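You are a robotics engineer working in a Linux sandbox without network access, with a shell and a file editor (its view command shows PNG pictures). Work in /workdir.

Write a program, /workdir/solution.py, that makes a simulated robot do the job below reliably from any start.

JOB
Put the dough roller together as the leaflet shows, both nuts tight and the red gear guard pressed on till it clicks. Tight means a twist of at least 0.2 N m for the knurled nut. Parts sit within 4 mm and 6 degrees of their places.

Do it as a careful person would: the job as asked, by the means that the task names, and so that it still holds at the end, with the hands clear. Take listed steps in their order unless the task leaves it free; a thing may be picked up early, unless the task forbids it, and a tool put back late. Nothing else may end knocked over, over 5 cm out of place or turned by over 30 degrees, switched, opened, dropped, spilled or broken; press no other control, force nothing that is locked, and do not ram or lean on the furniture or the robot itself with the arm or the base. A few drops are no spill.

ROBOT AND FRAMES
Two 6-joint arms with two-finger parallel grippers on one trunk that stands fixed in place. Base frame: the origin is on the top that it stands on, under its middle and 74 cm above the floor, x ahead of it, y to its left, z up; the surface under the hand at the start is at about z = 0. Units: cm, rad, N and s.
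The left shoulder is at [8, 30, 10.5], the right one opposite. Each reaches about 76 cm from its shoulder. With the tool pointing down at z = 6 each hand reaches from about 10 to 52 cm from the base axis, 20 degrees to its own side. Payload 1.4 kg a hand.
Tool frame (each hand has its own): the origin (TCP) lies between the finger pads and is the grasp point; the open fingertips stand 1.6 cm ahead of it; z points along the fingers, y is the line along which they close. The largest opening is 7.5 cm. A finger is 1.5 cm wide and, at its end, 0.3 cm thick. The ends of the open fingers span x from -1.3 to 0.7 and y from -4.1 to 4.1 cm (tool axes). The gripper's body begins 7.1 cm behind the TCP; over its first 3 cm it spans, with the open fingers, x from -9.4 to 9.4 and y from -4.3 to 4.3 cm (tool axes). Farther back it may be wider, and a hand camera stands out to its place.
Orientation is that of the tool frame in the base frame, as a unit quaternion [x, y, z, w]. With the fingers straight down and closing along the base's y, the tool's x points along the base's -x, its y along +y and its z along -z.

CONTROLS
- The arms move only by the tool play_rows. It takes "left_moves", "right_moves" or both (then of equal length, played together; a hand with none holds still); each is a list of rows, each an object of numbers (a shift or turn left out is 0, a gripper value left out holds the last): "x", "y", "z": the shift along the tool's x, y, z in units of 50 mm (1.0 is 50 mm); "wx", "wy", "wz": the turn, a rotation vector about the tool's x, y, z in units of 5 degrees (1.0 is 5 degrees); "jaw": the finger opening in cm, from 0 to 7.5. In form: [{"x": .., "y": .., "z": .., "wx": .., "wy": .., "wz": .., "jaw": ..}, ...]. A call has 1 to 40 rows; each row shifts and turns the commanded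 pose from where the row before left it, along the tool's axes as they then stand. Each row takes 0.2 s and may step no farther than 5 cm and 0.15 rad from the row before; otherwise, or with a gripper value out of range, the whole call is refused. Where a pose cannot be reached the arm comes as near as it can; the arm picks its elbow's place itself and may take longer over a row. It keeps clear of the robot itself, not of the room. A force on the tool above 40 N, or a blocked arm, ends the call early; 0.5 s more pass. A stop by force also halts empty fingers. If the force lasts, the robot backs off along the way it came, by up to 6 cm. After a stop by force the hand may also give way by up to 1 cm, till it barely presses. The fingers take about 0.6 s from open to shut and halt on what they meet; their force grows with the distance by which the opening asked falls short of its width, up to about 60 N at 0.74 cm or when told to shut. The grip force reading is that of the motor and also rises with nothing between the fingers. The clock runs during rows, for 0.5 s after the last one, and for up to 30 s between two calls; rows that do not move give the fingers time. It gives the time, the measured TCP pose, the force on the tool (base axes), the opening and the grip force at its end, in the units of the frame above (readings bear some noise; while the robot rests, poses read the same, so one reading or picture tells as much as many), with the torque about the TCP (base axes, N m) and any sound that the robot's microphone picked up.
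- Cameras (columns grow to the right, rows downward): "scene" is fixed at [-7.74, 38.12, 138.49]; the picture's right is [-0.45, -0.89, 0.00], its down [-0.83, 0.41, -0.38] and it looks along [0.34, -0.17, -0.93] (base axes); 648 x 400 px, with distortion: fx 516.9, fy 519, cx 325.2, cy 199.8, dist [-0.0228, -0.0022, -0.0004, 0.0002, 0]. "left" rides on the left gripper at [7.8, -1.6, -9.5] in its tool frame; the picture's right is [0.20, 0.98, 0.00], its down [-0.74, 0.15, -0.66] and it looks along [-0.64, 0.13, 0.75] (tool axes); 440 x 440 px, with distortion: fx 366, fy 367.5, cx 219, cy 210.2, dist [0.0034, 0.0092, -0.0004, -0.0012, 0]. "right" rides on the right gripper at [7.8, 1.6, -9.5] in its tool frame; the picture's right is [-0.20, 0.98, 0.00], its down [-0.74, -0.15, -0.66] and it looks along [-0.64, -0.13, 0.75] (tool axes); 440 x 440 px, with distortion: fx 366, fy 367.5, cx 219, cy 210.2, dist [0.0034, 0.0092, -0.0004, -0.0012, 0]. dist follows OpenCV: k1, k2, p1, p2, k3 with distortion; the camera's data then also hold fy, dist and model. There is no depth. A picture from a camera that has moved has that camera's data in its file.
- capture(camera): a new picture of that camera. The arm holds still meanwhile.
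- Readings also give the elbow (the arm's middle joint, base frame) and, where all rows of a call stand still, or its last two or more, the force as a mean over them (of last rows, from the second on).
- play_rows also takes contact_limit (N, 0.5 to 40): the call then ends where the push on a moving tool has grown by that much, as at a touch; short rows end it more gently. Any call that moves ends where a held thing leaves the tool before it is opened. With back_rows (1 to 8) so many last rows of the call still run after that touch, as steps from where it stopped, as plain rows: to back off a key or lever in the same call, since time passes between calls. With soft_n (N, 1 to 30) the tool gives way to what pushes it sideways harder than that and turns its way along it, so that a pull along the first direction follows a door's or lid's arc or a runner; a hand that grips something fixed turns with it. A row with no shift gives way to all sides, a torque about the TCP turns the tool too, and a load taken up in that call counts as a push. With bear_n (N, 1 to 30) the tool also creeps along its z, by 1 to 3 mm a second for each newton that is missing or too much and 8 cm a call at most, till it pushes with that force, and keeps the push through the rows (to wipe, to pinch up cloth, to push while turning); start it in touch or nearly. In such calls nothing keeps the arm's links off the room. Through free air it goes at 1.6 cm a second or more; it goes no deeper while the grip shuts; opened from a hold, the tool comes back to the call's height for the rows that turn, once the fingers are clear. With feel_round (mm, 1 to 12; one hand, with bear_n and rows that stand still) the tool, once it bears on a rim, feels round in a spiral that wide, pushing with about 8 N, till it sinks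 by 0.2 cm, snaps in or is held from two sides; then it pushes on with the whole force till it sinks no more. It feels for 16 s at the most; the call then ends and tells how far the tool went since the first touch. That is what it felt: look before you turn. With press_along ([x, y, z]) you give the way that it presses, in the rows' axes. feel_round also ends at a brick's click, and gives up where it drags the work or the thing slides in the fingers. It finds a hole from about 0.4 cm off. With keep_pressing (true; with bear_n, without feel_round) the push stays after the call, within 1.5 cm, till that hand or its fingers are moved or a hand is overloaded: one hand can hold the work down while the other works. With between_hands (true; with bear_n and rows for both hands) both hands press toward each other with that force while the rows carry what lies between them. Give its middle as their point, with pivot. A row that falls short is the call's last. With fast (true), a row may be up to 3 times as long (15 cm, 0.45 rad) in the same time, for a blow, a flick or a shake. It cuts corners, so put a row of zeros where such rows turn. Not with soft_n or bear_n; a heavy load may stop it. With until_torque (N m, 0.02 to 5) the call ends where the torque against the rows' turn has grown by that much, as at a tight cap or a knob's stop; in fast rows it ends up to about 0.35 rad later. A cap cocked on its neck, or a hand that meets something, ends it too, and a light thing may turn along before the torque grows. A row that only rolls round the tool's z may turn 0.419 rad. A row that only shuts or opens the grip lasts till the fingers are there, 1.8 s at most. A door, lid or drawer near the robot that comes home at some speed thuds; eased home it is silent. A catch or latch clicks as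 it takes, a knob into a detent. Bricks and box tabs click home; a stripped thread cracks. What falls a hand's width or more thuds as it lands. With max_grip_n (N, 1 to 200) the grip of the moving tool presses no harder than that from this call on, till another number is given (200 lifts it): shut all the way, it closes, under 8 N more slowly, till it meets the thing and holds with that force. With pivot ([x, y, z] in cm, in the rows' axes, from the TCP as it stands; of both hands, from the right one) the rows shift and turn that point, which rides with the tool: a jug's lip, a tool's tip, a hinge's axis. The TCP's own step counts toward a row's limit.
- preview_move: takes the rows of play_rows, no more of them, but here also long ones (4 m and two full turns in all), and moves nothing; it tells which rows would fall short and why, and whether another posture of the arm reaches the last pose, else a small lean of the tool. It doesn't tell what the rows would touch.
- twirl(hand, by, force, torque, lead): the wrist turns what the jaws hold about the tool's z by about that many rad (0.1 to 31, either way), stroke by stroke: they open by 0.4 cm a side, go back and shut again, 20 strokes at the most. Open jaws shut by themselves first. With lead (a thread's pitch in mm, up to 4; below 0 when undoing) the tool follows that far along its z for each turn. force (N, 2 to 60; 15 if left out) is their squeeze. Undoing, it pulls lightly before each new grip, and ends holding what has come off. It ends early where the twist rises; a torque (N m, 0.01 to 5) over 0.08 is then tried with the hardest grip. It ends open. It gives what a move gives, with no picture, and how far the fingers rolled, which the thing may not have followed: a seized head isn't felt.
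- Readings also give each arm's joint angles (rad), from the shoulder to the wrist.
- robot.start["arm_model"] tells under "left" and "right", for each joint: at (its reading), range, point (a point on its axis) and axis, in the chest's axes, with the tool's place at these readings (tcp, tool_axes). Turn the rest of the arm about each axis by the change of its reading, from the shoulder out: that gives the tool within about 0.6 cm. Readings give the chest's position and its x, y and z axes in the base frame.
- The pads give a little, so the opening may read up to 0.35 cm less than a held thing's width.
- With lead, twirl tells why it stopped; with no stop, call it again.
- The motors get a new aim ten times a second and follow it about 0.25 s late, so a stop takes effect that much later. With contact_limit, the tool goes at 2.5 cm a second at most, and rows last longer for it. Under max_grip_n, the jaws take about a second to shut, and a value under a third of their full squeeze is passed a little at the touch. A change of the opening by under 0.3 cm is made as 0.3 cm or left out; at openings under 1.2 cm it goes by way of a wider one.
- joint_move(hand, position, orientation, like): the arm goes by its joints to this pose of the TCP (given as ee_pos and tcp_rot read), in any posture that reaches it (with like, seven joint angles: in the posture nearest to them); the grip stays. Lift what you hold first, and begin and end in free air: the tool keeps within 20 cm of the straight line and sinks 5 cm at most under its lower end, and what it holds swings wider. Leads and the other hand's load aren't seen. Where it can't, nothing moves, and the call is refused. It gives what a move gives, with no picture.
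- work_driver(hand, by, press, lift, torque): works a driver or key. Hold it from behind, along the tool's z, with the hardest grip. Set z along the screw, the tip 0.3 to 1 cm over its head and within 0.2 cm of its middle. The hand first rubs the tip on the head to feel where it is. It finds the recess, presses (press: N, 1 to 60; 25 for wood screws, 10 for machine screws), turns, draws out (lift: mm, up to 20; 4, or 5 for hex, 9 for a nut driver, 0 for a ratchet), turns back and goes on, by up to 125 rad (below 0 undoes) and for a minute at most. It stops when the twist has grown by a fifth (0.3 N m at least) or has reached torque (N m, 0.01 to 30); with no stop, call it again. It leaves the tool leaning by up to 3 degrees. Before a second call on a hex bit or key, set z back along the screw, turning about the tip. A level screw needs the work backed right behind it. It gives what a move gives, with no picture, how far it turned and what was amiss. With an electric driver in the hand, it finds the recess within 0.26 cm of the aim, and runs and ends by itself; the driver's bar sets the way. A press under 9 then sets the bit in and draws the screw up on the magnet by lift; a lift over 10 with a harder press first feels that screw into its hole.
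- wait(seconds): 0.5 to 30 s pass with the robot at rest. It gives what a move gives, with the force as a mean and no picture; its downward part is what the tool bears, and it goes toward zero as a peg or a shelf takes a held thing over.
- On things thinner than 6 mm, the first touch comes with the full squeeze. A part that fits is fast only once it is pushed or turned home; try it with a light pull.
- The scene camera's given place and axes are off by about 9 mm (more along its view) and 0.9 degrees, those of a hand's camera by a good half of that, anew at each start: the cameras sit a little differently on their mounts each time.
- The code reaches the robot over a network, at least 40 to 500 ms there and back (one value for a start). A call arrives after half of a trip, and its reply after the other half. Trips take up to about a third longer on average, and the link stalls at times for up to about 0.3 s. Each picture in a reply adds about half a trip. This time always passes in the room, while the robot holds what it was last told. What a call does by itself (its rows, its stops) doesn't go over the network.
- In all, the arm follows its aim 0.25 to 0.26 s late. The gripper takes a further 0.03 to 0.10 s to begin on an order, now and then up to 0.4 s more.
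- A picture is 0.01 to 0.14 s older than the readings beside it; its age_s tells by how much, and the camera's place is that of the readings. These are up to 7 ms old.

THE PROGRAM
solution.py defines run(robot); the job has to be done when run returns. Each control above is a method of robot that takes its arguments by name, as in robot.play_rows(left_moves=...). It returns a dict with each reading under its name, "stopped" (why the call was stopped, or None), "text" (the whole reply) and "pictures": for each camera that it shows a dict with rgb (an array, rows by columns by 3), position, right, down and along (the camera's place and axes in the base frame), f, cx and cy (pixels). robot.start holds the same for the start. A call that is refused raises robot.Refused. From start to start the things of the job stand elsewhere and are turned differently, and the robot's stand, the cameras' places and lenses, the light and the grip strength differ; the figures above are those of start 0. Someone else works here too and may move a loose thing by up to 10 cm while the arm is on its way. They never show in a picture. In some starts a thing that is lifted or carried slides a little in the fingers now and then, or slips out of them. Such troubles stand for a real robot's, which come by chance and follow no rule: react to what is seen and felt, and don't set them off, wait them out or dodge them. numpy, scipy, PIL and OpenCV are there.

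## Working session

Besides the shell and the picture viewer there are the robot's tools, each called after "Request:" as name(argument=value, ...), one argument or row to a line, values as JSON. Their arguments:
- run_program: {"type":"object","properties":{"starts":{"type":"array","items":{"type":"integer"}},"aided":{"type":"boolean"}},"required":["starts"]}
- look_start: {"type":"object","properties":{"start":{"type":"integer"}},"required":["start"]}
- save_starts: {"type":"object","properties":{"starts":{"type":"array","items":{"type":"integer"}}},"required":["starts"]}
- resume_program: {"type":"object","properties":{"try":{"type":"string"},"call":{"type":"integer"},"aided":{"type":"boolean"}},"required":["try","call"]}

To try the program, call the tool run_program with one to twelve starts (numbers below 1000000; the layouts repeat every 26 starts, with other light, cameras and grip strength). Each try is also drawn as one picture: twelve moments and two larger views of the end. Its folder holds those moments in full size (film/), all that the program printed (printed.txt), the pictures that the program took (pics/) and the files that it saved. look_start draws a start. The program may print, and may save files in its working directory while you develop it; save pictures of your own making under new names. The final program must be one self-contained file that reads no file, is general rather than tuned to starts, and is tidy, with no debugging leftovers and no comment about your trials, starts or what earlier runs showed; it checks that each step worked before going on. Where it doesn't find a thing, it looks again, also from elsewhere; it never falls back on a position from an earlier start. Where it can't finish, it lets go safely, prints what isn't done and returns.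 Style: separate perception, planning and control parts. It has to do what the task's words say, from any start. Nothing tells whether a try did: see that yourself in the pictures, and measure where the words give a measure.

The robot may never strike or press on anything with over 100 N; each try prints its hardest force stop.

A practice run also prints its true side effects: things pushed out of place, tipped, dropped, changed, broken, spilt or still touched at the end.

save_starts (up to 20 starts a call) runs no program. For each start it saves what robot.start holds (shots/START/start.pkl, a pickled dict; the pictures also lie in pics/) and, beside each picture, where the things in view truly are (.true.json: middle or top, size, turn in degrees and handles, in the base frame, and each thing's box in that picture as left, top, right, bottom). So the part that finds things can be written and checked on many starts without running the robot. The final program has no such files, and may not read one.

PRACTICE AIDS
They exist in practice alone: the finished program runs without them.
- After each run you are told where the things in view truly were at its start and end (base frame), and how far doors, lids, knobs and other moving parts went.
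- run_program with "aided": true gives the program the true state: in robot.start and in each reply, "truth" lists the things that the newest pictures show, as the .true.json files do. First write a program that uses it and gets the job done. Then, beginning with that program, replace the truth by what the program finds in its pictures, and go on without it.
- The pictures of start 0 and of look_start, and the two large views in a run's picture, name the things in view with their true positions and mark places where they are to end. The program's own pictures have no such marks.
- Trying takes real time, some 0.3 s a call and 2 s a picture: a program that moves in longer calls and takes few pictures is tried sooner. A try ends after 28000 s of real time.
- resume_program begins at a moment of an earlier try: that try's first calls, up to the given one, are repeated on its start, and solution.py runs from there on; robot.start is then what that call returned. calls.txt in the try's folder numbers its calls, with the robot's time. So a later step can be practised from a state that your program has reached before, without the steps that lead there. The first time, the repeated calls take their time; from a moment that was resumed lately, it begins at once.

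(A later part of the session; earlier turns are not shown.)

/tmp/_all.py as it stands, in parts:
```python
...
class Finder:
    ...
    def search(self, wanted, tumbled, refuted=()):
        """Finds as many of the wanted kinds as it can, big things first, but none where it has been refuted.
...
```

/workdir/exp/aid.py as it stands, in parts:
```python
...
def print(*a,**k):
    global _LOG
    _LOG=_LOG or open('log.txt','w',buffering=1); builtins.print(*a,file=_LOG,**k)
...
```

```bash
cd /workdir; cat src/l_handler.py src/m_job.py exp/aid.py
```

```text
# ======================================================================================
# Control: handling the parts
# ======================================================================================

SEATED = 0.42
NUT_SQUEEZE, NUT_TWIST = 40, 0.33
CLIP_FORCE = 34


class Handler:
    """Picks parts up, puts them down, fits them to the frame and makes them fast."""

    def __init__(self, world, arms, sight):
        self.world, self.arms, self.sight = world, arms, sight

    def pick(self, hop):
        world, arms, side, grip, thing = self.world, self.arms, hop.side, hop.grip, hop.thing
        thing.pose = hop.start
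        opening = widest_opening(world, side, thing, thing.pose @ grip.pose, grip.width)
        arms.travel_to(side, backed_off(thing.pose @ grip.pose), opening)
        if not self.sight.thing_in(self.sight.look(side), thing, 12):
            thing.exact = False
            raise Lost('the %s is not under the hand' % thing.kind.name)
        T = thing.pose @ grip.pose
        arms.settle(side, backed_off(T, APPROACH - 0.3))
        if arms.settle(side, T, 12) > 0.6:
            thing.exact = False
            raise Setback('the fingers do not get round the %s' % thing.kind.name)
        if not arms.shut_on(side, grip.width):
            thing.exact = False
            arms.set_jaw(side, opening)
            raise Setback('the fingers missed the %s' % thing.kind.name)
        self.sight.overview.forget(thing)
        play = step_to(np.eye(4), inv(world.tool(side)) @ T) * [1, 0, 1, 0, 1, 0]
        world.holds[side] = Hold(thing, nudged(np.eye(4), play) @ inv(grip.pose), grip.width)
        self.lift(side)
        if not self.sight.held_in(self.sight.look(side)):
            raise Setback('the %s does not sit well between the fingers' % thing.kind.name)

    def lift(self, side):
        """Lifts the held part clear of everything. If it does not come, lets go of it where it is."""
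        thing = self.world.holds[side].thing
        T = self.arms.within_reach(side, shifted(self.world.tool(side), UP * lift_to_clear(self.world, thing)))
        if not self.arms.feel_to(side, T, 20):
            self.let_go(side)
            raise Setback('the %s does not come up' % thing.kind.name)

    def let_go(self, side, retreat=APPROACH):
        self.arms.unload(side)
        hold, self.world.holds[side] = self.world.holds[side], None
        hold.thing.exact = False
        self.sight.overview.forget(hold.thing)
        self.arms.set_jaw(side, opened(hold.width, TIGHT_GAP))
        self.arms.rise(side, retreat)

    def put_down(self, side, place):
        hold = self.world.holds[side]
        self.arms.travel_to(side, shifted(place @ inv(hold.pose), UP * APPROACH))
        self.sight.held_in(self.sight.look(side))
        self.arms.glide(side, shifted(place @ inv(hold.pose), UP * 0.8))
        self.lower(side, 2.1)

    def lower(self, side, depth):
        """Lowers the held part until it bears on something, and lets go of it."""
        self.arms.feel_to(side, self.arms.within_reach(side, shifted(self.world.tool(side), -UP * depth)), 6, 0.25)
        self.let_go(side)

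    def misplacement(self, side, place):
        """Looks at the held part and the frame. Returns how the part is off a place in the frame's axes, as a shift
        and an angle, and the tool's pose that puts it there."""
        picture, hold = self.sight.look(side), self.world.holds[side]
        self.sight.held_in(picture)
        frame = self.sight.frame_in(picture)
        now = inv(frame) @ hold.thing.pose
        return (now - place)[:3, 3], distance(now, place)[1], frame @ place @ inv(hold.pose)

    def line_up(self, side, place):
        """Brings the held part to a place in the frame's axes. Returns the tool's pose for that."""
        for _ in range(4):
            shift, angle, T = self.misplacement(side, place)
            if np.linalg.norm(shift[:2]) < 0.3 and abs(shift[2]) < 0.5 and angle < 1.2 * DEG:
                break
            self.arms.glide(side, T)
        return T

    def sink(self, side, place, height):
        """Lowers the held part from a height above a place into it. Friction leaves the hand off its aim by the same
        amount whenever it comes the same way, so the miss of one try is made good in the next."""
        hold = self.world.holds[side]
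        aim = self.line_up(side, shifted(place, UP * height))
        for attempt in range(12):
            if not has_room(self.world, side, self.world.frame.pose @ place @ inv(hold.pose)):
                raise Setback('the %s has shifted too far in the fingers' % hold.thing.kind.name)
            self.arms.tap(side, aim, min(1.3, height + 0.5), 0.6 * (attempt % 3 == 2))
            (*_, left), _, T = self.misplacement(side, place)
            if SEATED < left < height - 0.7:
                self.arms.feel_to(side, shifted(T, -UP * 0.5), 8, 0.4)
                (*_, left), _, T = self.misplacement(side, place)
            if left < SEATED:
                return
            if left < height - 0.7:
                height = left + 0.4
                aim = shifted(T, UP * height)
            elif attempt % 3 != 2:
                here, there = hold.thing.pose, T @ hold.pose
                aim = flat_pose(*there[:2, 3], yaw_of(there @ inv(here))) @ shifted(aim, here[:3, 3] * [-1, -1, 0])
        raise Setback('the %s does not go in' % hold.thing.kind.name)

    def fit(self, hop):
        """Brings the held part along its way to its seat, and lets go of it there."""
        world, side, step, hold = self.world, hop.side, hop.step, self.world.holds[hop.side]
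        seat = step.kind.twin_nearest(step.seat, inv(world.frame.pose) @ hop.goal)
        entries = [world.frame.pose @ shifted(seat, step.way[0] + UP * extra) @ inv(hold.pose) for extra in (1.2, 0.7, 0.2)]
        self.arms.travel_to(side, next((T for T in entries if self.arms.reaches(side, T)), entries[-1]))
        try:
            for shift in step.way[:-1]:
                self.line_up(side, shifted(seat, shift))
            self.sink(side, shifted(seat, UP * step.catch), step.way[-1][2] - step.catch)
            if step.kind is NUT:
                self.start_thread(side, step)
            elif step.catch:
                self.clip_on(side)
        except Setback:
            for shift in step.way[::-1] if world.holds[side] else ():
                self.arms.feel_to(side, self.arms.within_reach(side, world.frame.pose @ shifted(seat, shift) @ inv(hold.pose)), 20)
            raise
        world.set_in(step, hop.thing)
        self.let_go(side, 2.2 if step.kind is NUT else APPROACH)

    def clip_on(self, side):
        """Presses the held part down, harder and harder, until it clicks."""
        self.arms.sounds = ''
        for _ in range(14):
            stopped = self.arms.press(side, 0.4)
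            if 'snap' in self.arms.sounds or 'click' in self.arms.sounds:
                return
            if stopped or self.arms.forces[side][2] > CLIP_FORCE:
                break
        raise Setback('the %s does not click' % self.world.holds[side].thing.kind.name)

    def start_thread(self, side, step):
        """Gives the held nut, which sits on its stud's smooth tip, its first turn."""
        world = self.world
        tools, fine = circling(world, side, world.holds[side].thing, shifted(world.tool(side), -UP * 0.4), world.seat(step)[:3, 3])
        self.arms.through(side, tools[:np.r_[True, fine[1:], False].argmin()], pressing=True)

    def tighten(self, side, step, stroke):
        """Turns a nut down, stroke by stroke, until it has reached its seat and its twist stops a stroke at once."""
        world, arms, nut, opening = self.world, self.arms, self.world.seated[step], opened(NUT_WIDTH, TIGHT_GAP + 0.2)
        arms.travel_to(side, backed_off(pose(nut.pose[:3, 3]) @ stroke[0], 2.2), opening)
        for _ in range(10 * 60 // len(stroke)):
            arms.glide(side, pose(nut.pose[:3, 3]) @ stroke[0])
            off = self.sight.off_seat(side, step, nut)
            if off is not None:
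                world.slack[step] = np.clip(off[2, 3], 0, step.catch + 0.2)
            world.refresh()
            tools = pose(nut.pose[:3, 3]) @ stroke
            if not arms.shut_on(side, NUT_WIDTH, NUT_SQUEEZE):
                arms.set_jaw(side, opening, max_grip_n=200)
                world.lose(world.unseat(step))
                raise Lost('the nut is not on its stud')
            stopped = arms.through(side, tools[1:], until_torque=NUT_TWIST)
            reached = np.argmin([distance(T, world.tool(side))[1] for T in tools])
            arms.set_jaw(side, opening, max_grip_n=200)
            if stopped and reached < 5 and world.slack[step] < 0.3:
                del world.slack[step]
                return arms.rise(side, APPROACH)
            arms.through(side, tools[reached::-1])
        raise Setback('the nut does not get tight')


# ======================================================================================
# The job
# ======================================================================================

class Job:
    """Works through the leaflet. After a setback it frees the hands, takes stock and goes on from what it then knows."""

    MOST_TRIES, MOST_SETBACKS = 80, 24

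    def __init__(self, robot):
        self.world = World()
        self.arms = Arms(robot, self.world)
        self.sight = Sight(robot, self.world, self.arms)
        self.scout = Scout(self.world, self.arms, self.sight)
        self.handler = Handler(self.world, self.arms, self.sight)
        self.failed, self.setbacks = [], 0

    def steps_due(self):
        """What is left of the first stage that is not done."""
        return next(filter(None, ([step for step in stage if not self.world.is_done(step)] for stage in STAGES)), [])

    def dislike(self, kind, side, grip):
        """A change of arms costs a little; a grip like one that has failed costs more."""
        alike = [distance(twin @ hop.grip.pose, grip.pose) for hop in self.failed if hop.thing.kind is kind and hop.side == side
                 for twin in kind.twins[:1]]
        return 0.8 * (side != self.scout.working) + sum(2.0 * np.exp(-shift - turn / (20 * DEG)) for shift, turn in alike)

    def plan(self, things, aside=False):
        return best_hop([GripPlanner(self.world, thing, step, functools.partial(self.dislike, thing.kind), aside)
                         for thing in things for step in self.world.open_steps(thing.kind)])

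    def next_hop(self, kind):
        """The next carry toward putting a part of this kind on the frame, with that part or one in the way."""
        world, scout = self.world, self.scout
        thing = about_to_be_shut_in(world)
        if not thing:
            scout.find(kind)
        things, aside = [thing] if thing else world.loose(kind), False
        for _ in range(3):
            if not things:
                return None
            hop = self.plan(things, aside)
            thing = hop.thing if hop else min(things, key=lambda thing: thing.exact)
            scout.inspect(thing, hop)
            hop = self.plan([thing], aside)
            in_the_way = lying_on(world, thing) or (None if hop else crowding(world, thing))
            if not in_the_way:
                if hop and (hop.cost < GripPlanner.DEAD_END or aside or thing.kind is not kind):
                    return hop
                break
            things, aside = [in_the_way], in_the_way.kind is not kind
        raise Setback('no way to bring the %s to its place' % thing.kind.name)

    def carry(self, hop):
        self.scout.take_over(hop.side)
        try:
            self.handler.pick(hop)
            if hop.final:
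                self.handler.fit(hop)
                self.scout.confirm(hop.side, hop.step)
            else:
                self.handler.put_down(hop.side, hop.goal)
        except Setback as setback:
            if not isinstance(setback, Lost):
                self.failed.append(hop)
            raise

    def tighten(self, step):
        strokes = {side: longest_stroke(self.world, side, self.world.seated[step]) for side in SIDES}
        side = max(SIDES, key=lambda side: len(strokes[side]) * (1.5 if side == self.scout.working else 1))
        if len(strokes[side]) < 8:
            raise Setback('no room to turn the nut')
        self.scout.take_over(side)
        self.handler.tighten(side, step, strokes[side])

    def advance(self):
        """Tightens one nut or carries one part."""
        steps = self.steps_due()
        self.scout.take_stock()
        self.scout.find(FRAME)
        for step in steps:
            if step in self.world.slack:
                return self.tighten(step)
        if hop := self.next_hop(steps[0].kind):
            self.carry(hop)

    def free_hands(self):
        """Puts down what is held, on a free spot if there is a way to one, and draws the arms back."""
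        for side, hold in self.world.holds.items():
            if hold:
                try:
                    self.handler.lift(side)
                    hop = self.plan([hold.thing], aside=True)
                    if hop:
                        self.handler.put_down(side, hop.goal)
                finally:
                    if self.world.holds[side]:
                        self.handler.lower(side, hold.thing.lowest + 1)
            elif side == self.scout.working:
                self.arms.rise(side, APPROACH)
        self.scout.stand_back()

    def attempt(self, action):
        """Returns whether the action went through. If it did not, the hands are freed for what comes next."""
        for first, doing in zip((True, False, False), (action, self.free_hands, self.free_hands)):
            try:
                doing()
                return first
            except Setback as setback:
                print('Setback:', setback)
                self.setbacks += first
        return False

    def run(self):
        any(self.attempt(self.scout.survey) for _ in range(3))
        for _ in range(self.MOST_TRIES):
            if self.steps_due() and self.setbacks < self.MOST_SETBACKS:
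                self.attempt(self.advance)
        self.attempt(self.scout.stand_back)
        undone = [step.kind.name for stage in STAGES for step in stage if not self.world.is_done(step)]
        print('Not done: ' + ', '.join(undone) if undone else 'The dough roller is assembled.')


def run(robot):
    Job(robot).run()


# ---------------- dev only ----------------
import pickle, time, traceback, os, builtins, glob
_LOG=None
def print(*a,**k):
    global _LOG
    _LOG=_LOG or open('log.txt','w',buffering=1); builtins.print(*a,file=_LOG,**k)
np.set_printoptions(precision=2, suppress=True, linewidth=220)
cv2.setNumThreads(1)
class Spy:
    def __init__(s,robot): s.r=robot; s.start=robot.start; s.Refused=robot.Refused; s.n=0; s.loud=False; s.pics=0; s.t=0; s.last=robot.start
    def __getattr__(s,name):
        def f(**k):
            s.n+=1; r=getattr(s.r,name)(**k); s.t=r.get('time',s.t); s.pics+=len(r.get('pictures') or ())
            if name!='capture': s.last=r
            extra={a:v for a,v in r.items() if not a.startswith(('left_','right_','chest','truth','pict','text','time','stopped','taken','stops')) and 'allow' not in a}
            if name!='capture' and (r['stopped'] or extra or s.loud or name!='play_rows' or 'until_torque' in k or 'max_grip_n' in k):
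                h='left' if 'left_moves' in k or k.get('hand')=='left' else 'right'
                print(f'  #{s.n} {h[0]}',{a:v for a,v in k.items() if 'moves' not in a},'STOP:'+str(r['stopped']).replace('the force on the tool changed by as much as was asked','touch').replace('stopped in ','').split('; the commanded')[0][:120] if r['stopped'] else '',r[h+'_ee_pos'],'F',r[h+'_contact_force'],'M',r[h+'_wrist_torque'],'o',r[h+'_opening'],str(extra)[:200] if extra else '')
            return r
        return f
SPY=None
def brief(T): return np.r_[T[:3,3],np.degrees(rotvec(T[:3,:3]))]
def lies(T): return np.r_[T[:3,3],np.degrees([yaw_of(T),tilt_of(T)])].round(1)
def spy_on(cls,name,show,before=None):
    old=getattr(cls,name)
    def new(self,*a,**k):
        if before: before(self,*a)
        out=old(self,*a,**k)
        if show: show(self,out,*a)
        return out
    setattr(cls,name,new)
CPU=collections.Counter()
def timed(owner,name):
    old=getattr(owner,name) if owner else globals()[name]
    def new(*a,**k):
        t=time.process_time()
        try: return old(*a,**k)
        finally: CPU[name]+=time.process_time()-t
    setattr(owner,name,new) if owner else globals().__setitem__(name,new)
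for o,n in ((None,'find_path'),(None,'best_hop'),(None,'viewpoint'),(None,'about_to_be_shut_in'),(None,'longest_stroke'),(None,'parking'),(Overview,'add'),(Overview,'take_stock'),(Sight,'look'),(Sight,'frame_in'),(Sight,'held_in'),(Sight,'recognise'),(Sight,'thing_in'),(Calibration,'solve'),(GripPlanner,'__init__')): timed(o,n)
LASTFIT=[None]; FITS=[]
def _fit(f,out,*a): LASTFIT[0]=out; FITS.append((f,out))
spy_on(EdgeFitter,'refine',_fit)
def sup(): return '%.2f/%d'%max((f.support,f.count) for _,f in FITS) if FITS else '-'
def clear(*a): FITS.clear()
OVER={}
def overlay(pic,items):
    key=id(pic)
    if OVER.get('key')!=key or OVER['n']!=SPY.n: OVER.update(key=key,n=SPY.n,im=cv2.resize((255*(pic.rgb[...,::-1]/255.)**0.8).astype(np.uint8),None,fx=2,fy=2,interpolation=cv2.INTER_CUBIC))
    im=OVER['im']
    for f,T in items:
        i=f.in_view(T)
        if not len(i): continue
        uv,n=f.layout(T,i); d,w=f.offsets(uv,n,1.0)
        for (u,v),ww in zip((uv+.5)*2-.5,w): cv2.circle(im,(int(u*16),int(v*16)),12,(0,255,0) if ww>.4 else (0,0,255),-1,cv2.LINE_AA,4)
    os.makedirs('ov',exist_ok=True); cv2.imwrite(f'ov/{SPY.n}.jpg',im,[1,80])
def ov(s,p,t): overlay(p,[(s.fitter(p,t),p.local(t.pose))])
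def show_held(s,out,p):
    h=s.world.holds[p.side]; print(f'  #{SPY.n} held {out} {sup()}',brief(h.pose)); ov(s,p,h.thing)
def show_thing(s,out,p,t,*a): print(f'  #{SPY.n} thing {t.kind.name} {out} {sup()}',lies(t.pose)); ov(s,p,t)
def show_rec(s,out,p,f,t): print(f'  #{SPY.n} recognise {t.kind.name} {out} {sup()}',lies(t.pose)); ov(s,p,t)
def show_frame(s,out,p):
    SUP[0]=sup(); ov(s,p,Thing(FRAME,out) if 0 else s.world.frame)
    if not s.world.holds[p.side]: print(f'  #{SPY.n} frame {p.side[0]} {sup()}',lies(out))
SUP=['']
spy_on(Sight,'held_in',show_held,clear); spy_on(Sight,'thing_in',show_thing,clear); spy_on(Sight,'recognise',show_rec,clear); spy_on(Sight,'frame_in',show_frame,clear)
spy_on(Sight,'off_seat',lambda s,out,*a: print('     off_seat',None if out is None else lies(out) if a[1].kind is NUT else brief(out)))
spy_on(Handler,'misplacement',lambda s,out,side,place: print(f'     off z{place[2,3]:.1f}',out[0],f'{out[1]/DEG:.1f}deg frame {SUP[0]} F',s.arms.forces[side]))
spy_on(World,'add',lambda w,out,k,T: print(f'  #{SPY.n} + {k.name}',lies(T)))
spy_on(World,'lose',lambda w,out,t: print(f'  #{SPY.n} - {t.kind.name}',lies(t.pose)))
spy_on(World,'drop',None,lambda w,side: print(f'  #{SPY.n} DROP {w.holds[side].thing.kind.name}',lies(w.holds[side].thing.pose),'in frame',lies(inv(w.frame.pose)@w.holds[side].thing.pose)))
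spy_on(Arms,'tap',None,lambda a,side,T,depth,stir=0: print(f'  #{SPY.n+1} tap',stir or ''))
spy_on(Arms,'press',lambda a,out,side,d: print(f'  #{SPY.n} press',a.read[side][:3,3],a.forces[side]))
spy_on(Job,'carry',None,lambda j,h: print(f'== #{SPY.n} t{SPY.t:.0f} carry {h.thing.kind.name} {h.side} cost {h.cost:.1f} {"final" if h.final else "stop"} from',lies(h.start),'to',lies(h.goal),'grip',brief(h.grip.pose).round(1),h.grip.width))
spy_on(Handler,'tighten',None,lambda h,side,step,stroke: print(f'== #{SPY.n} t{SPY.t:.0f} tighten {side} {len(stroke)}'))
spy_on(Scout,'hunt',None,lambda s,k: print(f'== #{SPY.n} hunt {k.name}'))
spy_on(Job,'free_hands',None,lambda j: print(f'  #{SPY.n} free_hands'))
KINDS=[k for g in BY_SIZE for k in g]; FLAT=[s for g in STAGES for s in g]; STATIC=KINDS+FLAT+[g for k in KINDS for g in k.grips+k.turning]; SID={id(o):i for i,o in enumerate(STATIC)}
CLASSES={n:c for n,c in list(globals().items()) if isinstance(c,type) and n in 'Job World Arms Sight Scout Handler Overview Picture Calibration Thing Hold Hop Fit Grip'.split()}
class Saver(pickle.Pickler):
    def persistent_id(s,o): return 'spy' if isinstance(o,Spy) else SID[id(o)] if id(o) in SID else 'c'+o.__name__ if isinstance(o,type) and CLASSES.get(o.__name__) is o else None
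    def reducer_override(s,o): return (blank,(type(o),),{k:v for k,v in vars(o).items() if k not in('smooth','slope_x','slope_y','grain','edge_maps')}) if type(o).__name__ in CLASSES and not isinstance(o,type) else NotImplemented
import copyreg
def blank(c): return c.__new__(c)
blank=copyreg.__newobj__
class Loader(pickle.Unpickler):
    def persistent_load(s,i): return SPY if i=='spy' else STATIC[i] if isinstance(i,int) else CLASSES[i[1:]]
def save(job,*a):
    os.makedirs('st',exist_ok=True); o=job.sight.overview; t=o.tint; o.tint=t.astype(np.float16)
    with open(f'st/{SPY.n}.pkl','wb') as f: Saver(f).dump(job)
    o.tint=t; print(f'SAVED {SPY.n} t{SPY.t:.0f} cpu {time.process_time():.0f}')
def load(path):
    job=Loader(open(path,'rb')).load(); o=job.sight.overview; o.tint=o.tint.astype(np.float32); return job
spy_on(Job,'advance',None,save)
spy_on(Arms,'settle',lambda a,out,side,T,*l: out>0.35 and print(f'  #{SPY.n} settle miss',a.world.tool(side)[:3,3]-T[:3,3],l,a.forces[side]))
spy_on(Arms,'feel_to',lambda a,out,side,T,*l: out and distance(a.world.tool(side),T)[0]>0.45 and print(f'  #{SPY.n} felt miss',a.world.tool(side)[:3,3]-T[:3,3],a.forces[side]))
class Enough(BaseException): pass
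def _cap(job):
    if SPY.t>2000 or job.setbacks>=CAP_SETBACKS: raise Enough()
CAP_SETBACKS=7
spy_on(Job,'advance',None,_cap)
def run(robot):
    global SPY
    SPY=Spy(robot)
    try:
        if robot.start['time']>0.5:
            path=open('/workdir/resume.txt').read().strip(); SPY.n=int(path.split('/')[-1][:-4]); job=load(path); job.scout.survey=lambda: None
            job.arms.take(robot.start) if 'left_ee_pos' in robot.start else 0
        else: job=Job(SPY)
        job.run(); save(job)
    except Enough: print('Not done: gave up (dev)'); builtins.print('GAVE UP')
    except Exception: print(traceback.format_exc()); builtins.print('CRASH')
    print('END calls',SPY.n,'pics',SPY.pics,'t',SPY.t,'cpu',round(time.process_time()),{k:round(v) for k,v in CPU.items()})
```

```bash
cd /workdir; ls runs | tail -12; cat dev/lg.sh dev/sec.sh dev/st.py dev/ed.py dev/t1.py dev/plan.py; for r in runs/027_*; do echo "## $r"; grep -c . $r/log.txt; grep -E "Setback|Not done|assembled|END" $r/log.txt | cut -c1-150; done
```

```text
026_start0
026_start2
026_start3
026_start9
027_start0
027_start1
027_start15
027_start2
027_start3
027_start4
027_start6
027_start9
#!/bin/sh
# lg.sh run_dir [width]: setbacks with the carry before them
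grep -a "^==\|Setback\|DROP\|END\|Not done\|assembled\|Traceback\|Error\|  #[0-9]* - " /workdir/runs/$1/log.txt | sed 's/ grip .*//; s/ {.*//; s/  */ /g' | awk '/^==/{h=$0;next}{if(h){print h;h=""};print}' | cut -c1-${2:-130}
#!/bin/sh
# sec.sh run call [lines]: the log of the carry that begins at that call
awk -v p="^== #$2 " '$0~p{f=1;print;next} f&&/^==/{exit} f' /workdir/runs/$1/log.txt | grep -av "max_grip_n': 200\|SAVED\|free_hands" | sed "s/  */ /g; s/\[ /[/g; s/ \]/]/g; s/ frame 0\.\([0-9]*\)/ fr\1/; s/{'contact_limit': \([0-9]*\)}/lim\1/; s/STOP:row \([0-9]*\) ([a-z ]*):/r\1/" | awk '/ held True/{k=$0; sub(/.*\[/,"",k); if(k==last)next; last=k} {print}' | cut -c1-170 | head -${3:-70}
"""dev: load saved job states and pictures of a run (current src)"""
from lib import *
import re,copyreg
KINDS=[k for g in BY_SIZE for k in g]; FLAT=[s for g in STAGES for s in g]; STATIC=KINDS+FLAT+[g for k in KINDS for g in k.grips+k.turning]
class Loader(pickle.Unpickler):
    def persistent_load(s,i): return None if i=='spy' else STATIC[min(i,len(STATIC)-1)] if isinstance(i,int) else globals()[i[1:]]
    def find_class(s,m,n): return globals()[n] if n in globals() and m not in sys.modules else super().find_class(m,n)
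def state(run,n=None):
    d=f'/workdir/runs/{run}/st/'; ns=sorted(int(f[:-4]) for f in os.listdir(d)); n=max(k for k in ns if n is None or k<=n)
    job=Loader(open(d+f'{n}.pkl','rb')).load(); o=job.sight.overview; o.tint=o.tint.astype(np.float32); return job
def picfile(run,n):
    caps=[int(l.split()[0]) for l in open(f'/workdir/runs/{run}/calls.txt') if 'capture' in l]
    fs=[f for f in sorted(glob.glob(f'/workdir/runs/{run}/pics/*.png'),key=lambda f:int(os.path.basename(f).split('_')[0])) if not os.path.basename(f).startswith('000')]
    return fs[caps.index(n)]
def handpic(run,n,job,opening):
    f=picfile(run,n); p=loadpic(f); p.side=side=f[:-4].split('_')[-1]; S=job.sight
    p.read=p.pose@inv(S.given[side]); p.q=posture_for(side,p.read); p.pose=job.world.calibration.true_tool(side,p.q)@S.mounts[side]
    p.veil=p.silhouette(fingers(round(opening,1)).solids,inv(S.mounts[side]),3); p.veil[385:]=1
    return p
def nums(s): return np.array([float(x) for x in re.findall(r'-?\d+\.?\d*',s)])
def helds(run,name):
    """(call, hold pose, width) of the held pictures of a kind"""
    kind=None
    for l in open(f'/workdir/runs/{run}/log.txt'):
        if l.startswith('=='): kind=name in l and 'carry' in l; w=float(l.split()[-1]) if kind else 0
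        elif kind and ' held True' in l:
            v=nums(l[l.index('['):]); yield int(l.split()[0][1:]),pose(v[:3],rot_of(np.radians(v[3:]))),w
def lies(T): return np.r_[T[:3,3],np.degrees([yaw_of(T),tilt_of(T)])].round(1)
def sub(p,a,b):
    p='/workdir/'+(p if '/' in p else 'src/'+p); s=open(p).read(); assert s.count(a)==1,(p,a,s.count(a)); open(p,'w').write(s.replace(a,b))
def cut(p,a,b,new):
    """replaces from the start of a up to (not including) b; b None = to the end"""
    p='/workdir/'+(p if '/' in p else 'src/'+p); s=open(p).read(); assert s.count(a)==1,(p,a,s.count(a)); i=s.index(a); j=len(s) if b is None else s.index(b,i); open(p,'w').write(s[:i]+new+s[j:])
from st import *
def why(job,kind):
    W=job.world
    for th in W.loose(kind):
        print(kind.name,lies(th.pose),[(t.kind.name,lies(t.pose)[:2]) for t in W.things if np.linalg.norm(t.middle-th.middle)<14 and t is not th])
        for st in W.open_steps(kind):
            P=GripPlanner(W,th,st)
            for place,act,nm in ((0,0,'take'),(1,1,'seat')):
                c=P.costs[place,act]; out=[]
                for flat in np.argsort(c,None)[:np.isfinite(c).sum()]:
                    i,t=np.unravel_index(flat,c.shape); r=P.room(P.later,place,act,i,t); out.append((r[0],P.grips[i][0],brief(P.grips[i][1].pose).round(0),t,c[i,t],r[1]))
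                out.sort(key=lambda o:-o[0]); print(' ',nm,st.seat[:3,3],len(out),'ok',sum(np.isfinite(o[-1]) for o in out))
                for o in out[:3]: print('     %.2f'%o[0],*o[1:4],'%.1f %.1f'%o[4:])
        h=job.plan([th]); print(h and (h.cost,h.side))
if __name__=='__main__':
    why(state('027_start4'),TALL_BEARING); why(state('027_start6'),CAP)
from sv import *
def world_of(s,quiet=True):
    """the true layout, with tilted plates laid flat"""
    p=shot(s); w=World(); w.postures={h:posture_for(h,meas(p.read,h)) for h in SIDES}; w.openings={h:7.5 for h in SIDES}
    o=Overview(w,p.read['pictures']['scene']); f=Finder(o.picture,o.tint,o.known,w.outline).search([LEAFLET],())
    for t in all_truth(s):
        if t['name'] in NAMES: th=thing_of(t); w.add(th.kind,th.pose)
    if f: w.add(LEAFLET,f[0].pose)
    w.outline=np.array([[-12,-80],[80,-80],[80,80],[-12,80]],float) if 0 else w.outline
    w.postures={h:parking(w,h,65*DEG) for h in SIDES}; return w
if __name__=='__main__':
  for s in map(int,sys.argv[1:]):
    w=world_of(s); t0=time.time(); line=f'{s:2d} '; tp=te=0
    for group in STAGES:
        todo=list(group); n=0
        while todo:
            th=w.loose(todo[0].kind); n+=1
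            if not th: line+=' none'; break
            t2=time.time(); e=about_to_be_shut_in(w); te+=time.time()-t2
            if e: line+=' ['+e.kind.name+']'; th=[e]
            hop=best_hop([GripPlanner(w,t,st) for t in th for st in w.open_steps(t.kind)])
            if hop is None or hop.cost>100 or n>8: line+=' FAIL '+todo[0].kind.name+(' take' if hop is None else ' seat'); break
            th,st=hop.thing,hop.step
            line+=f' {hop.side[0].upper()}{hop.cost-2.5:.1f}'; h=hop.side; t1=time.time()
            try:
                for o in SIDES:
                    if o!=h: w.postures[o]=parking(w,o,65*DEG)
                q=w.calibration.posture(h,backed_off(hop.start@hop.grip.pose)); p=find_path(w,h,q,opened(hop.grip.width,.8)); w.postures[h]=q; w.holds[h]=Hold(th,inv(hop.grip.pose),hop.grip.width)
                T=shifted(hop.goal@hop.grip.pose,w.frame.pose[:3,:3]@st.way[0] if hop.final else UP*APPROACH)
                q=w.calibration.posture(h,T); p2=find_path(w,h,q,hop.grip.width); w.postures[h]=q
            except Setback: line+=' NOPATH'+('2' if w.holds[h] else '1'); w.postures[h]=parking(w,h,65*DEG)
            tp+=time.time()-t1; w.holds[h]=None; th.pose=hop.goal
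            if hop.final:
                w.seated[st]=th; w.refresh(); todo.remove(st)
                if st.kind is NUT: line+='s%d'%max(len(longest_stroke(w,x,th)) for x in SIDES)
        line+=' |'
    print(line,f' {time.time()-t0:.0f}s paths {tp:.0f}s ahead {te:.0f}s',flush=True)
## runs/027_start0
446
Setback: the nut is not to be seen on the frame
Setback: the nut is not under the hand
Setback: the nut is not where it was
Setback: the nut is not under the hand
Setback: the nut is not under the hand
Setback: the nut is not where it was
Setback: the nut is not under the hand
Not done: gave up (dev)
END calls 437 pics 150 t 962.8 cpu 94 {'add': 7, 'take_stock': 8, 'parking': 1, 'find_path': 23, '__init__': 3, 'about_to_be_shut_in': 3, 'best_hop': 
## runs/027_start1
594
Setback: the guard does not click
Setback: the guard slipped out of the fingers
The dough roller is assembled.
END calls 619 pics 199 t 1317.4 cpu 138 {'add': 8, 'take_stock': 10, 'parking': 1, 'find_path': 36, '__init__': 4, 'about_to_be_shut_in': 6, 'best_hop
## runs/027_start15
647
Setback: the guard does not click
Setback: the guard does not click
Setback: the guard does not sit well between the fingers
Setback: the left arm fell short
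Setback: the left arm fell short
Setback: the fingers do not get round the plate
Setback: the fingers do not get round the plate
Setback: the fingers do not get round the plate
Not done: gave up (dev)
END calls 667 pics 196 t 1424.8 cpu 131 {'add': 9, 'take_stock': 14, 'parking': 1, 'find_path': 18, '__init__': 5, 'about_to_be_shut_in': 3, 'best_hop
## runs/027_start2
689
Setback: the guard does not click
Setback: the guard does not click
Setback: the guard does not go in
Setback: the guard is not where it was
Setback: the guard is not where it was
Setback: the guard is not under the hand
Setback: the guard is not under the hand
Not done: gave up (dev)
END calls 732 pics 234 t 1574.9 cpu 160 {'add': 10, 'take_stock': 13, 'parking': 1, 'find_path': 27, '__init__': 5, 'about_to_be_shut_in': 3, 'best_ho
## runs/027_start3
670
Setback: the nut is not under the hand
Setback: the nut is not under the hand
Setback: the guard does not go in
Setback: the guard does not click
Setback: the guard does not click
Setback: the guard does not click
Setback: the plate is not under the hand
Not done: gave up (dev)
END calls 713 pics 227 t 1445.0 cpu 132 {'add': 9, 'take_stock': 11, 'parking': 1, 'find_path': 20, '__init__': 5, 'about_to_be_shut_in': 5, 'best_hop
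## runs/027_start4
199
Setback: no way to bring the tall bearing to its place
Setback: no way to bring the tall bearing to its place
Setback: no way to bring the tall bearing to its place
Setback: no way to bring the tall bearing to its place
Setback: no way to bring the tall bearing to its place
Setback: no way to bring the tall bearing to its place
Setback: no way to bring the tall bearing to its place
Not done: gave up (dev)
END calls 165 pics 65 t 352.8 cpu 67 {'add': 6, 'take_stock': 11, 'parking': 1, 'find_path': 13, '__init__': 4, 'about_to_be_shut_in': 4, 'best_hop': 
## runs/027_start6
320
Setback: the nut is not under the hand
Setback: the nut is not under the hand
Setback: the nut is not under the hand
Setback: the nut is not under the hand
Setback: the nut is not under the hand
Setback: the fingers do not get round the nut
Setback: no way to bring the cap to its place
Not done: gave up (dev)
END calls 365 pics 131 t 875.4 cpu 147 {'add': 8, 'take_stock': 9, 'parking': 1, 'find_path': 48, '__init__': 9, 'about_to_be_shut_in': 11, 'best_hop'
## runs/027_start9
510
The dough roller is assembled.
END calls 544 pics 170 t 1297.3 cpu 113 {'add': 7, 'take_stock': 8, 'parking': 1, 'find_path': 30, '__init__': 4, 'about_to_be_shut_in': 4, 'best_hop'
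```

```bash
cd /workdir; grep -a "carry guard" runs/027_*/log.txt | cut -c1-190; dev/sec.sh 027_start9 $(grep -a "carry guard" runs/027_start9/log.txt | head -1 | sed 's/== #//; s/ .*//') 60
```

```text
runs/027_start1/log.txt:== #432 t936 carry guard left cost 3.3 final from [  20.4   52.7    0.2 -165.     1.1] to [  27.7   19.5    1.4 -147.4    0. ] grip [  0.8   0.   12.1 179.3   0.  -15
runs/027_start1/log.txt:== #493 t1048 carry guard left cost 3.1 final from [  18.2   12.2    0.2 -120.     0.5] to [  27.7   19.5    1.4 -147.4    0. ] grip [  0.3   0.   11.2   0.  180.    
runs/027_start1/log.txt:== #505 t1078 carry guard left cost 3.2 final from [17.6 11.1  0.3 64.4  1.3] to [  27.7   19.5    1.4 -147.4    0. ] grip [   0.6    0.    11.3   -0.  -170.    -0. ]
runs/027_start15/log.txt:== #417 t906 carry guard left cost 3.3 final from [  18.8   54.3    0.5 -159.6    1.1] to [ 35.4  19.3   1.4 -90.5   0. ] grip [  0.5   0.   12.  180.    0.    0. ] 
runs/027_start15/log.txt:== #463 t986 carry guard left cost 2.7 final from [  25.7   11.9    0.2 -114.7    0.3] to [ 35.4  19.3   1.4 -90.5   0. ] grip [  0.3   0.   11.2   0.  180.    0. ] 
runs/027_start15/log.txt:== #532 t1131 carry guard left cost 8.5 stop from [ 27.8  11.7   1.7 -57.6  77.7] to [ 28.   -2.    1.2 -25.1  90. ] grip [  1.2   0.    1.8  -0.  -90.   -0. ] 5.6
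runs/027_start15/log.txt:== #561 t1193 carry guard right cost 7.7 stop from [ 15.4   2.5   1.5 -99.5  89.9] to [26.  10.   0.  10.1  0. ] grip [ -0.8   0.   10.3   0.  105.    0. ] 5.6
runs/027_start15/log.txt:== #579 t1240 carry guard left cost 3.4 final from [26.2 11.1  0.2 12.2  0.7] to [ 34.6  19.1   1.4 -91.8   0. ] grip [  0.3   0.    9.6   0.  180.    0. ] 5.6
runs/027_start2/log.txt:== #442 t992 carry guard left cost 4.9 final from [  55.1   29.     0.  -149.1    0.8] to [26.2 18.   1.4 94.6  0. ] grip [  0.9   0.   11.3 173.9   0.  -46.6] 5.6
runs/027_start2/log.txt:== #496 t1076 carry guard left cost 3.6 final from [  39.9   21.5   -0.1 -175.2    1.3] to [26.2 18.   1.4 94.6  0. ] grip [  0.8   0.   12.1 179.3   0.  -15.7] 5.6
runs/027_start2/log.txt:== #559 t1194 carry guard left cost 7.0 stop from [ 25.2  38.7   1.2 176.5  89.7] to [ 26.   44.    0.  -16.9   0. ] grip [ -0.7   0.    6.5   0.  120.    0. ] 5.6
runs/027_start2/log.txt:== #576 t1225 carry guard left cost 8.0 stop from [ 27.5  42.6   1.7 110.5  90.4] to [ 26.   44.    0.  -16.9   0. ] grip [ -0.8   0.   10.3   0.  105.    0. ] 5.6
runs/027_start2/log.txt:== #593 t1258 carry guard left cost 3.3 final from [ 38.8  40.3   1.1 142.8  90.8] to [26.2 18.   1.4 94.6  0. ] grip [   1.1    0.    10.5   -0.  -120.    -0. ] 5.6
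runs/027_start2/log.txt:== #656 t1410 carry guard left cost 11.4 stop from [ 26.3  49.7  11.9  -6.7 178.5] to [ 22.   50.    1.2 158.2  90. ] grip [-0.8  0.   1.5  0.  75.   0. ] 5.6
runs/027_start2/log.txt:== #673 t1446 carry guard left cost 7.8 stop from [  9.2  54.6   1.5 143.5  90.6] to [30.  64.   0.  71.3  0. ] grip [ -0.8   0.   10.3   0.  105.    0. ] 5.6
runs/027_start2/log.txt:== #703 t1510 carry guard left cost 7.7 stop from [26.8 61.6  1.2 -8.4 90.6] to [ 44.   64.    1.2 101.5  90. ] grip [   1.2    0.     6.   127.3   -0.  -127.3] 5.6
runs/027_start2/log.txt:== #710 t1526 carry guard left cost 7.9 stop from [ 28.6  67.9   1.6 115.6  90.7] to [30.  64.   0.  71.3  0. ] grip [ -0.8   0.   10.3   0.  105.    0. ] 5.6
runs/027_start2/log.txt:== #728 t1565 carry guard left cost 4.7 final from [ 27.5  65.4   0.5 146.1   5.8] to [26.2 12.8  1.4 94.7  0. ] grip [  0.5   0.   12.  180.    0.    0. ] 5.6
runs/027_start3/log.txt:== #463 t1017 carry guard left cost 6.8 final from [27.4 68.3  0.8  9.2  2.4] to [ 29.8  29.1   1.4 -88.2   0. ] grip [   0.     1.2   12.6 -110.4  110.4   29.6] 2.5
runs/027_start3/log.txt:== #520 t1150 carry guard left cost 3.4 final from [33.1 20.6 -0.  53.9  1.1] to [ 29.8  29.1   1.4 -88.2   0. ] grip [  0.3   0.    9.6   0.  180.    0. ] 5.6
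runs/027_start3/log.txt:== #563 t1223 carry guard left cost 4.1 final from [ 28.   18.    0.  168.9   1.5] to [ 29.8  29.1   1.4 -88.2   0. ] grip [  0.5   0.   12.  180.    0.    0. ] 5.6
runs/027_start3/log.txt:== #609 t1289 carry guard left cost 3.8 final from [34.1 19.8  0.  54.1  1.2] to [ 29.8  29.1   1.4 -88.3   0. ] grip [  0.    0.   11.3   0.  170.    0. ] 5.6
runs/027_start3/log.txt:== #658 t1368 carry guard left cost 4.7 final from [ 27.7  17.8  -0.1 -11.6   0.8] to [ 29.7  32.1   1.4 -88.5   0. ] grip [  0.3   0.   11.2   0.  180.    0. ] 5.6
runs/027_start9/log.txt:== #451 t1120 carry guard left cost 6.7 stop from [  13.    14.3    0.3 -100.9    0.6] to [  22.     6.     0.  -143.4    0. ] grip [  0.3   0.   11.2   0.  180.    0
runs/027_start9/log.txt:== #468 t1152 carry guard left cost 3.8 final from [  22.5    5.9    0.1 -143.1    1.3] to [21.9 -9.9  1.4 96.3  0. ] grip [  0.6   0.   11.4 177.3   0.  -31.3] 5.6
== #451 t1120 carry guard left cost 6.7 stop from [13. 14.3 0.3 -100.9 0.6] to [22. 6. 0. -143.4 0.] grip [0.3 0. 11.2 0. 180. 0.] 5.6
 #453 thing guard True 0.76/601 [12.8 14.2 0.3 -101.3 0.7]
 #458 held True 0.77/463 [0.07 0.05 11.25 -0.06 179.85 -0.53]
 #462 l lim6 r6 touch [21.55, 3.09, 11.53] F [0.1, -0.3, 0.5] M [0.0, -0.01, 0.0] o 5.53 
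 #463 l lim6 r3 touch [21.51, 3.16, 11.52] F [0.4, -0.3, 0.0] M [0.01, 0.04, -0.02] o 5.53 
 #468 recognise guard True 0.83/331 [22.5 5.9 0.1 -143.1 1.3]
```

```bash
cd /workdir; ls runs/027_start9; ls runs/027_start9/film; ls start0/pics; cat runs/027_start9/printed.txt | head
```

```text
calls.txt
film
film.png
log.txt
ov
pics
printed.txt
solution.py
st
00_0s.png
01_45s.png
02_97s.png
03_154s.png
04_244s.png
05_362s.png
06_485s.png
07_590s.png
08_744s.png
09_882s.png
10_1089s.png
11_1298s.png
000_left.json
000_left.png
000_right.json
000_right.png
000_scene.json
000_scene.png
```

```bash
cd /workdir; dev/sec.sh 027_start9 468 60; echo; dev/sec.sh 027_start1 432 70
```

```text
== #468 t1152 carry guard left cost 3.8 final from [22.5 5.9 0.1 -143.1 1.3] to [21.9 -9.9 1.4 96.3 0.] grip [0.6 0. 11.4 177.3 0. -31.3] 5.6
 #470 thing guard True 0.83/381 [22.5 6. 0.1 -143. 1.3]
 #475 held True 0.84/321 [3.69 0.16 10.77 176.19 0.56 -32.56]
 #477 held True 0.83/320 [3.68 0.18 10.73 176.17 1.03 -31.71]
 off z3.2 [0.63 -0.34 1.29] 0.8deg fr70/355 F [-1.3 3.5 -1.7]
 off z3.2 [-0.25 -0.13 0.26] 0.4deg fr72/342 F [-0.1 0.3 0.6]
 off z3.2 [2.35 -0.12 0.26] 0.4deg fr70/346 F [-0.1 0.3 0.6]
 off z3.2 [-0.1 0.07 -0.1] 0.4deg fr73/354 F [-0.2 2.5 -1.6]
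 #483 tap 
 off z1.9 [0.11 0.04 -0.16] 0.8deg fr74/357 F [1.8 -3.2 2.1]
 #485 press [21.19 -11.78 13.89] [1.2 -2.2 3.3]
 #486 press [21.17 -11.71 13.87] [1.3 -2.2 4.]
 #487 press [21.14 -11.68 13.85] [0.6 -1.2 4.8]
 #488 press [21.19 -11.58 13.82] [-1.4 0.9 6.]
 #489 press [21.1 -11.56 13.82] [0.5 -1.4 8.3]
 #490 press [21.02 -11.56 13.81] [0.5 0.2 9.8]
 #491 press [21.05 -11.54 13.78] [-0.5 -0.1 12.2]
 #492 press [21.03 -11.46 13.76] [0.2 2.1 12.]
 #493 l {} [21.12, -11.51, 13.69] F [-0.5, 3.1, 10.0] M [0.6, 0.42, -0.08] o 5.53 {'heard': 'snap'}
 #493 press [21.12 -11.51 13.69] [-0.5 3.1 10.]
 #497 frame l 0.63/448 [22.8 -20.1 -0. 96.3 0.1]
 #497 thing guard True 0.81/363 [21.7 -9.9 1.5 96.9 0.3]
 off_seat [0.04 -0. 0.15 -0.13 0.18 0.54]
 #501 recognise plate True 0.81/292 [42.1 -43. 1.1 -112.6 16.7]

== #432 t936 carry guard left cost 3.3 final from [20.4 52.7 0.2 -165. 1.1] to [27.7 19.5 1.4 -147.4 0.] grip [0.8 0. 12.1 179.3 0. -15.7] 5.6
 #434 thing guard True 0.84/523 [20.4 52.7 0.2 -165. 1.2]
 #439 held True 0.83/410 [1.37 -0.05 11.95 -179.02 0.65 16.52]
 off z3.2 [-0.06 0.09 1.59] 0.8deg fr69/485 F [1.2 -0.2 -0.1]
 #443 held True 0.82/408 [1.41 -0.07 11.74 -179.14 -0.02 15.81]
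 off z3.2 [0.21 -0.24 0.12] 1.1deg fr67/419 F [0.9 -0.1 1.2]
 #445 held True 0.83/412 [1.39 -0.06 11.88 -179.22 0.09 15.39]
 off z3.2 [-0.09 -0.22 -0.35] 0.6deg fr67/412 F [0.7 -0.6 0.3]
 off z3.2 [2.51 -0.21 -0.35] 0.6deg fr68/404 F [0.7 -0.6 0.3]
 off z3.2 [2.05 -0.32 -0.3] 3.8deg fr67/429 F [-2.2 -1.9 -0.6]
 off z3.2 [2.03 -0.31 -0.29] 3.9deg fr68/431 F [-4.8 -1.5 -4.]
 off z3.2 [-0.65 0.35 0.28] 1.6deg fr64/476 F [-2.9 -3.4 -1.3]
 #454 tap 
 off z1.9 [-0.54 -0.04 1.12] 1.2deg fr64/471 F [-0.8 -2.2 8.]
 #456 tap 
 off z1.9 [-0.79 -0.34 1.13] 2.5deg fr64/458 F [-0.3 -0.5 8.1]
 #458 tap 0.6
 off z1.9 [-0.86 0.11 1.18] 4.3deg fr62/454 F [-2.4 0.4 6.7]
 #460 tap 
 off z1.9 [-0.87 0.22 1.17] 3.9deg fr62/465 F [1.2 -2.4 8.1]
 #462 tap 
 off z1.9 [-0.42 -0.01 1.18] 4.6deg fr62/473 F [-0.1 -1.8 7.]
 #464 tap 0.6
 off z1.9 [0.07 0.05 0.25] 4.5deg fr65/423 F [0.7 -1.9 -0.9]
 #466 press [26.37 18.26 13.74] [1.7 -1.5 -0.1]
 #467 press [26.38 18.31 13.48] [0.2 -1.1 3.2]
 #468 press [26.38 18.33 13.44] [-0.3 -0.4 5.9]
 #469 press [26.31 18.38 13.44] [1.2 -1.1 8.4]
 #470 press [26.28 18.42 13.39] [-0.3 -0.3 12.1]
 #471 press [26.23 18.44 13.38] [-1.1 0. 15.2]
 #472 press [26.18 18.52 13.37] [-1.7 -2.1 18.7]
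 #473 press [26.17 18.53 13.36] [-0.7 -1.4 20.6]
 #474 press [26.1 18.56 13.35] [-2. -1.1 24.6]
 #475 press [25.9 18.65 13.06] [-1.9 -0.8 26.1]
 #476 press [25.94 18.68 12.97] [-3. -0.9 29.2]
 #477 press [26.03 18.69 12.92] [-4.2 -1.2 30.6]
 #478 press [26.08 18.73 12.89] [-3.7 -1. 33.8]
 #479 press [26.08 18.74 12.84] [-3.8 0.4 35.8]
 #480 felt miss [0.41 0.53 0.27] [-4.9 1.7 -2.8]
 #481 felt miss [1.04 0.19 0.01] [-0.4 0.9 -0.1]
Setback: the guard does not click
 #482 felt miss [-0.54 0.22 -0.25] [1.2 -2.3 0.7]
 #484 held True 0.83/410 [1.83 0.25 11.81 177.61 -0.12 -19.74]
 #486 l lim6 r4 touch [18.13, 11.98, 12.1] F [-0.9, -0.4, 0.2] M [0.0, 0.02, 0.04] o 5.55 
 #487 l lim6 r3 touch [18.09, 12.08, 12.12] F [-0.2, 0.3, 0.1] M [0.0, 0.01, 0.01] o 5.55 
 #493 recognise guard True 0.78/548 [18.2 12.2 0.2 -120. 0.5]
```

View /workdir/runs/027_start9/film.png

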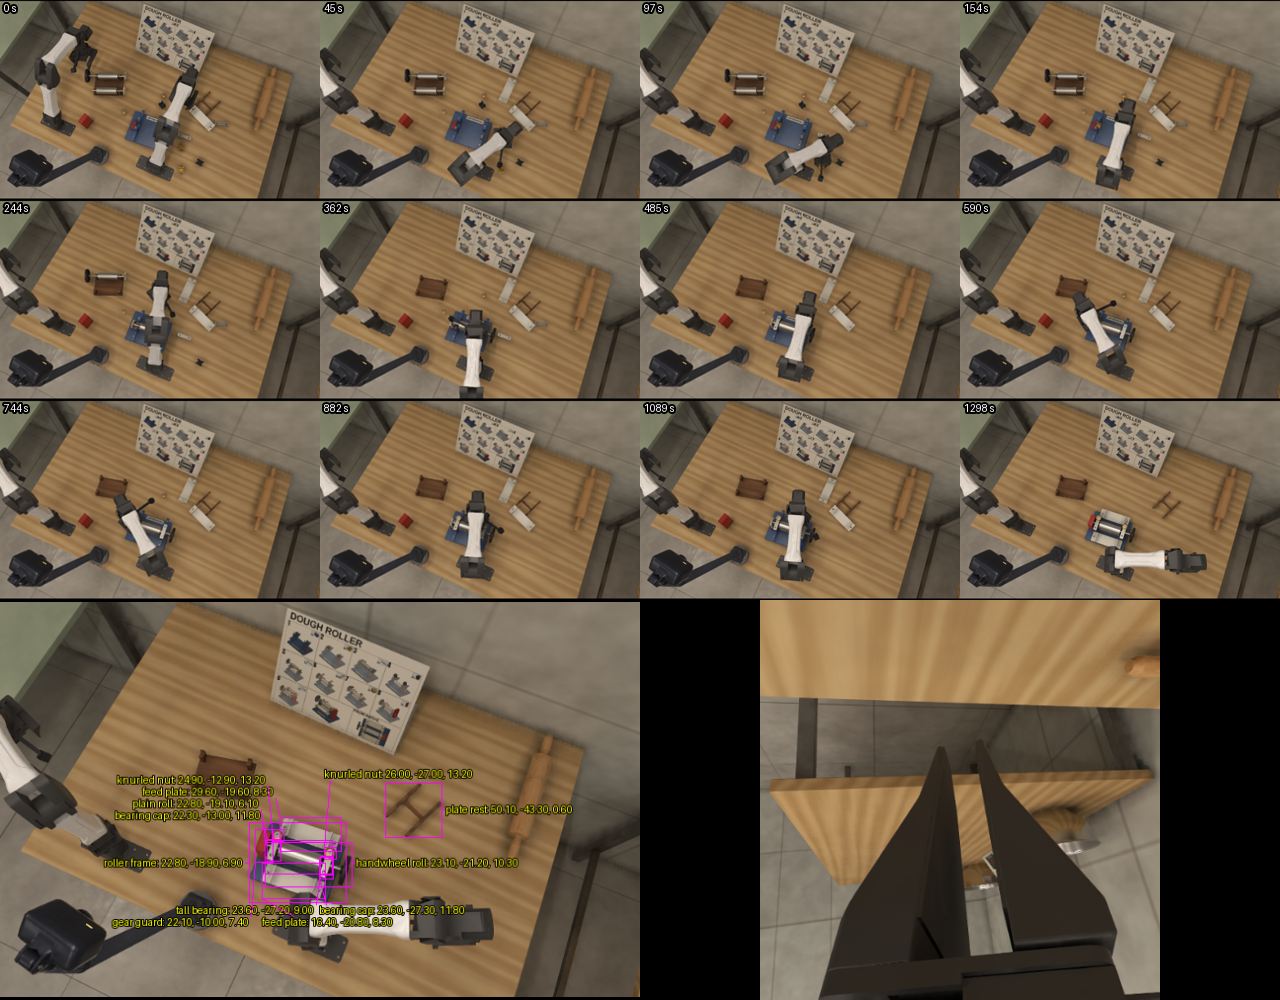

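```bash
cd /workdir; cat runs/027_*/log.txt | grep -aE "#[0-9]+ (thing|recognise) " | python -c "
import sys,re,collections,numpy as np
d=collections.defaultdict(list)
for l in sys.stdin:
    m=re.search(r'(thing|recognise) (.*) (True|False) ([\d.]+)/(\d+)',l)
    if m: d[m[1],m[2]].append(float(m[4]))
for k,v in sorted(d.items()): print(k,len(v),' '.join('%d'%(100*x) for x in sorted(v)[:22]),'med',np.median(v))
"; cat runs/027_*/log.txt | grep -aE "#[0-9]+ held " | awk '{print $4}' | cut -c1-3 | sort | uniq -c | tr '\n' ' '; grep -ah "STOP" runs/027_start2/calls.txt | head -3; sed -n 100,104p runs/027_start2/calls.txt | cut -c1-200
```

```text
('recognise', 'cap') 16 65 75 76 76 77 77 82 82 83 83 83 84 84 85 85 85 med 0.825
('recognise', 'guard') 29 18 33 38 44 56 63 63 64 70 75 77 77 78 78 80 81 81 82 82 82 82 82 med 0.8
('recognise', 'handwheel roll') 7 55 56 59 62 67 68 70 med 0.62
('recognise', 'nut') 29 35 37 37 40 43 43 43 71 72 72 73 75 75 75 76 77 77 77 78 78 78 79 med 0.76
('recognise', 'plain roll') 11 31 56 61 62 63 65 71 71 73 74 75 med 0.65
('recognise', 'plate') 13 38 39 47 63 70 73 75 76 77 79 81 81 82 med 0.75
('recognise', 'plate rest') 1 70 med 0.7
('recognise', 'roll rest') 3 9 16 45 med 0.16
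('recognise', 'short bearing') 21 53 57 61 61 61 61 62 63 63 63 64 65 65 65 65 65 66 67 70 70 71 med 0.64
('recognise', 'tall bearing') 18 59 61 63 63 64 64 65 67 68 69 69 69 70 70 70 71 72 74 med 0.685
('thing', 'cap') 29 56 57 59 60 62 63 64 65 67 68 68 68 69 71 72 73 73 74 75 77 77 77 med 0.72
('thing', 'guard') 30 8 14 41 43 54 61 62 62 66 67 74 75 75 76 76 78 78 78 79 79 79 81 med 0.77
('thing', 'handwheel roll') 14 56 57 60 62 63 64 66 67 68 69 69 69 72 72 med 0.665
('thing', 'nut') 163 0 8 9 9 9 9 10 11 11 15 22 26 28 28 28 63 64 65 65 65 66 66 med 0.73
('thing', 'plain roll') 18 42 45 57 64 64 65 65 66 70 73 73 73 74 74 76 77 77 79 med 0.715
('thing', 'plate') 19 2 23 41 56 61 65 68 72 73 73 74 74 75 76 77 78 79 80 82 med 0.73
('thing', 'short bearing') 41 41 44 50 52 53 55 55 56 56 56 56 57 57 57 59 59 59 59 60 61 61 61 med 0.61
('thing', 'tall bearing') 38 52 55 57 57 60 60 60 61 61 62 62 62 63 63 63 63 64 64 64 65 66 66 med 0.645
      1 0.1       3 0.2       5 0.3      18 0.4      34 0.5     191 0.6     290 0.7     120 0.8 100 209.0 s play_rows
101 209.2 s capture
102 220.8 s play_rows
103 220.9 s capture
104 222.2 s play_rows
```

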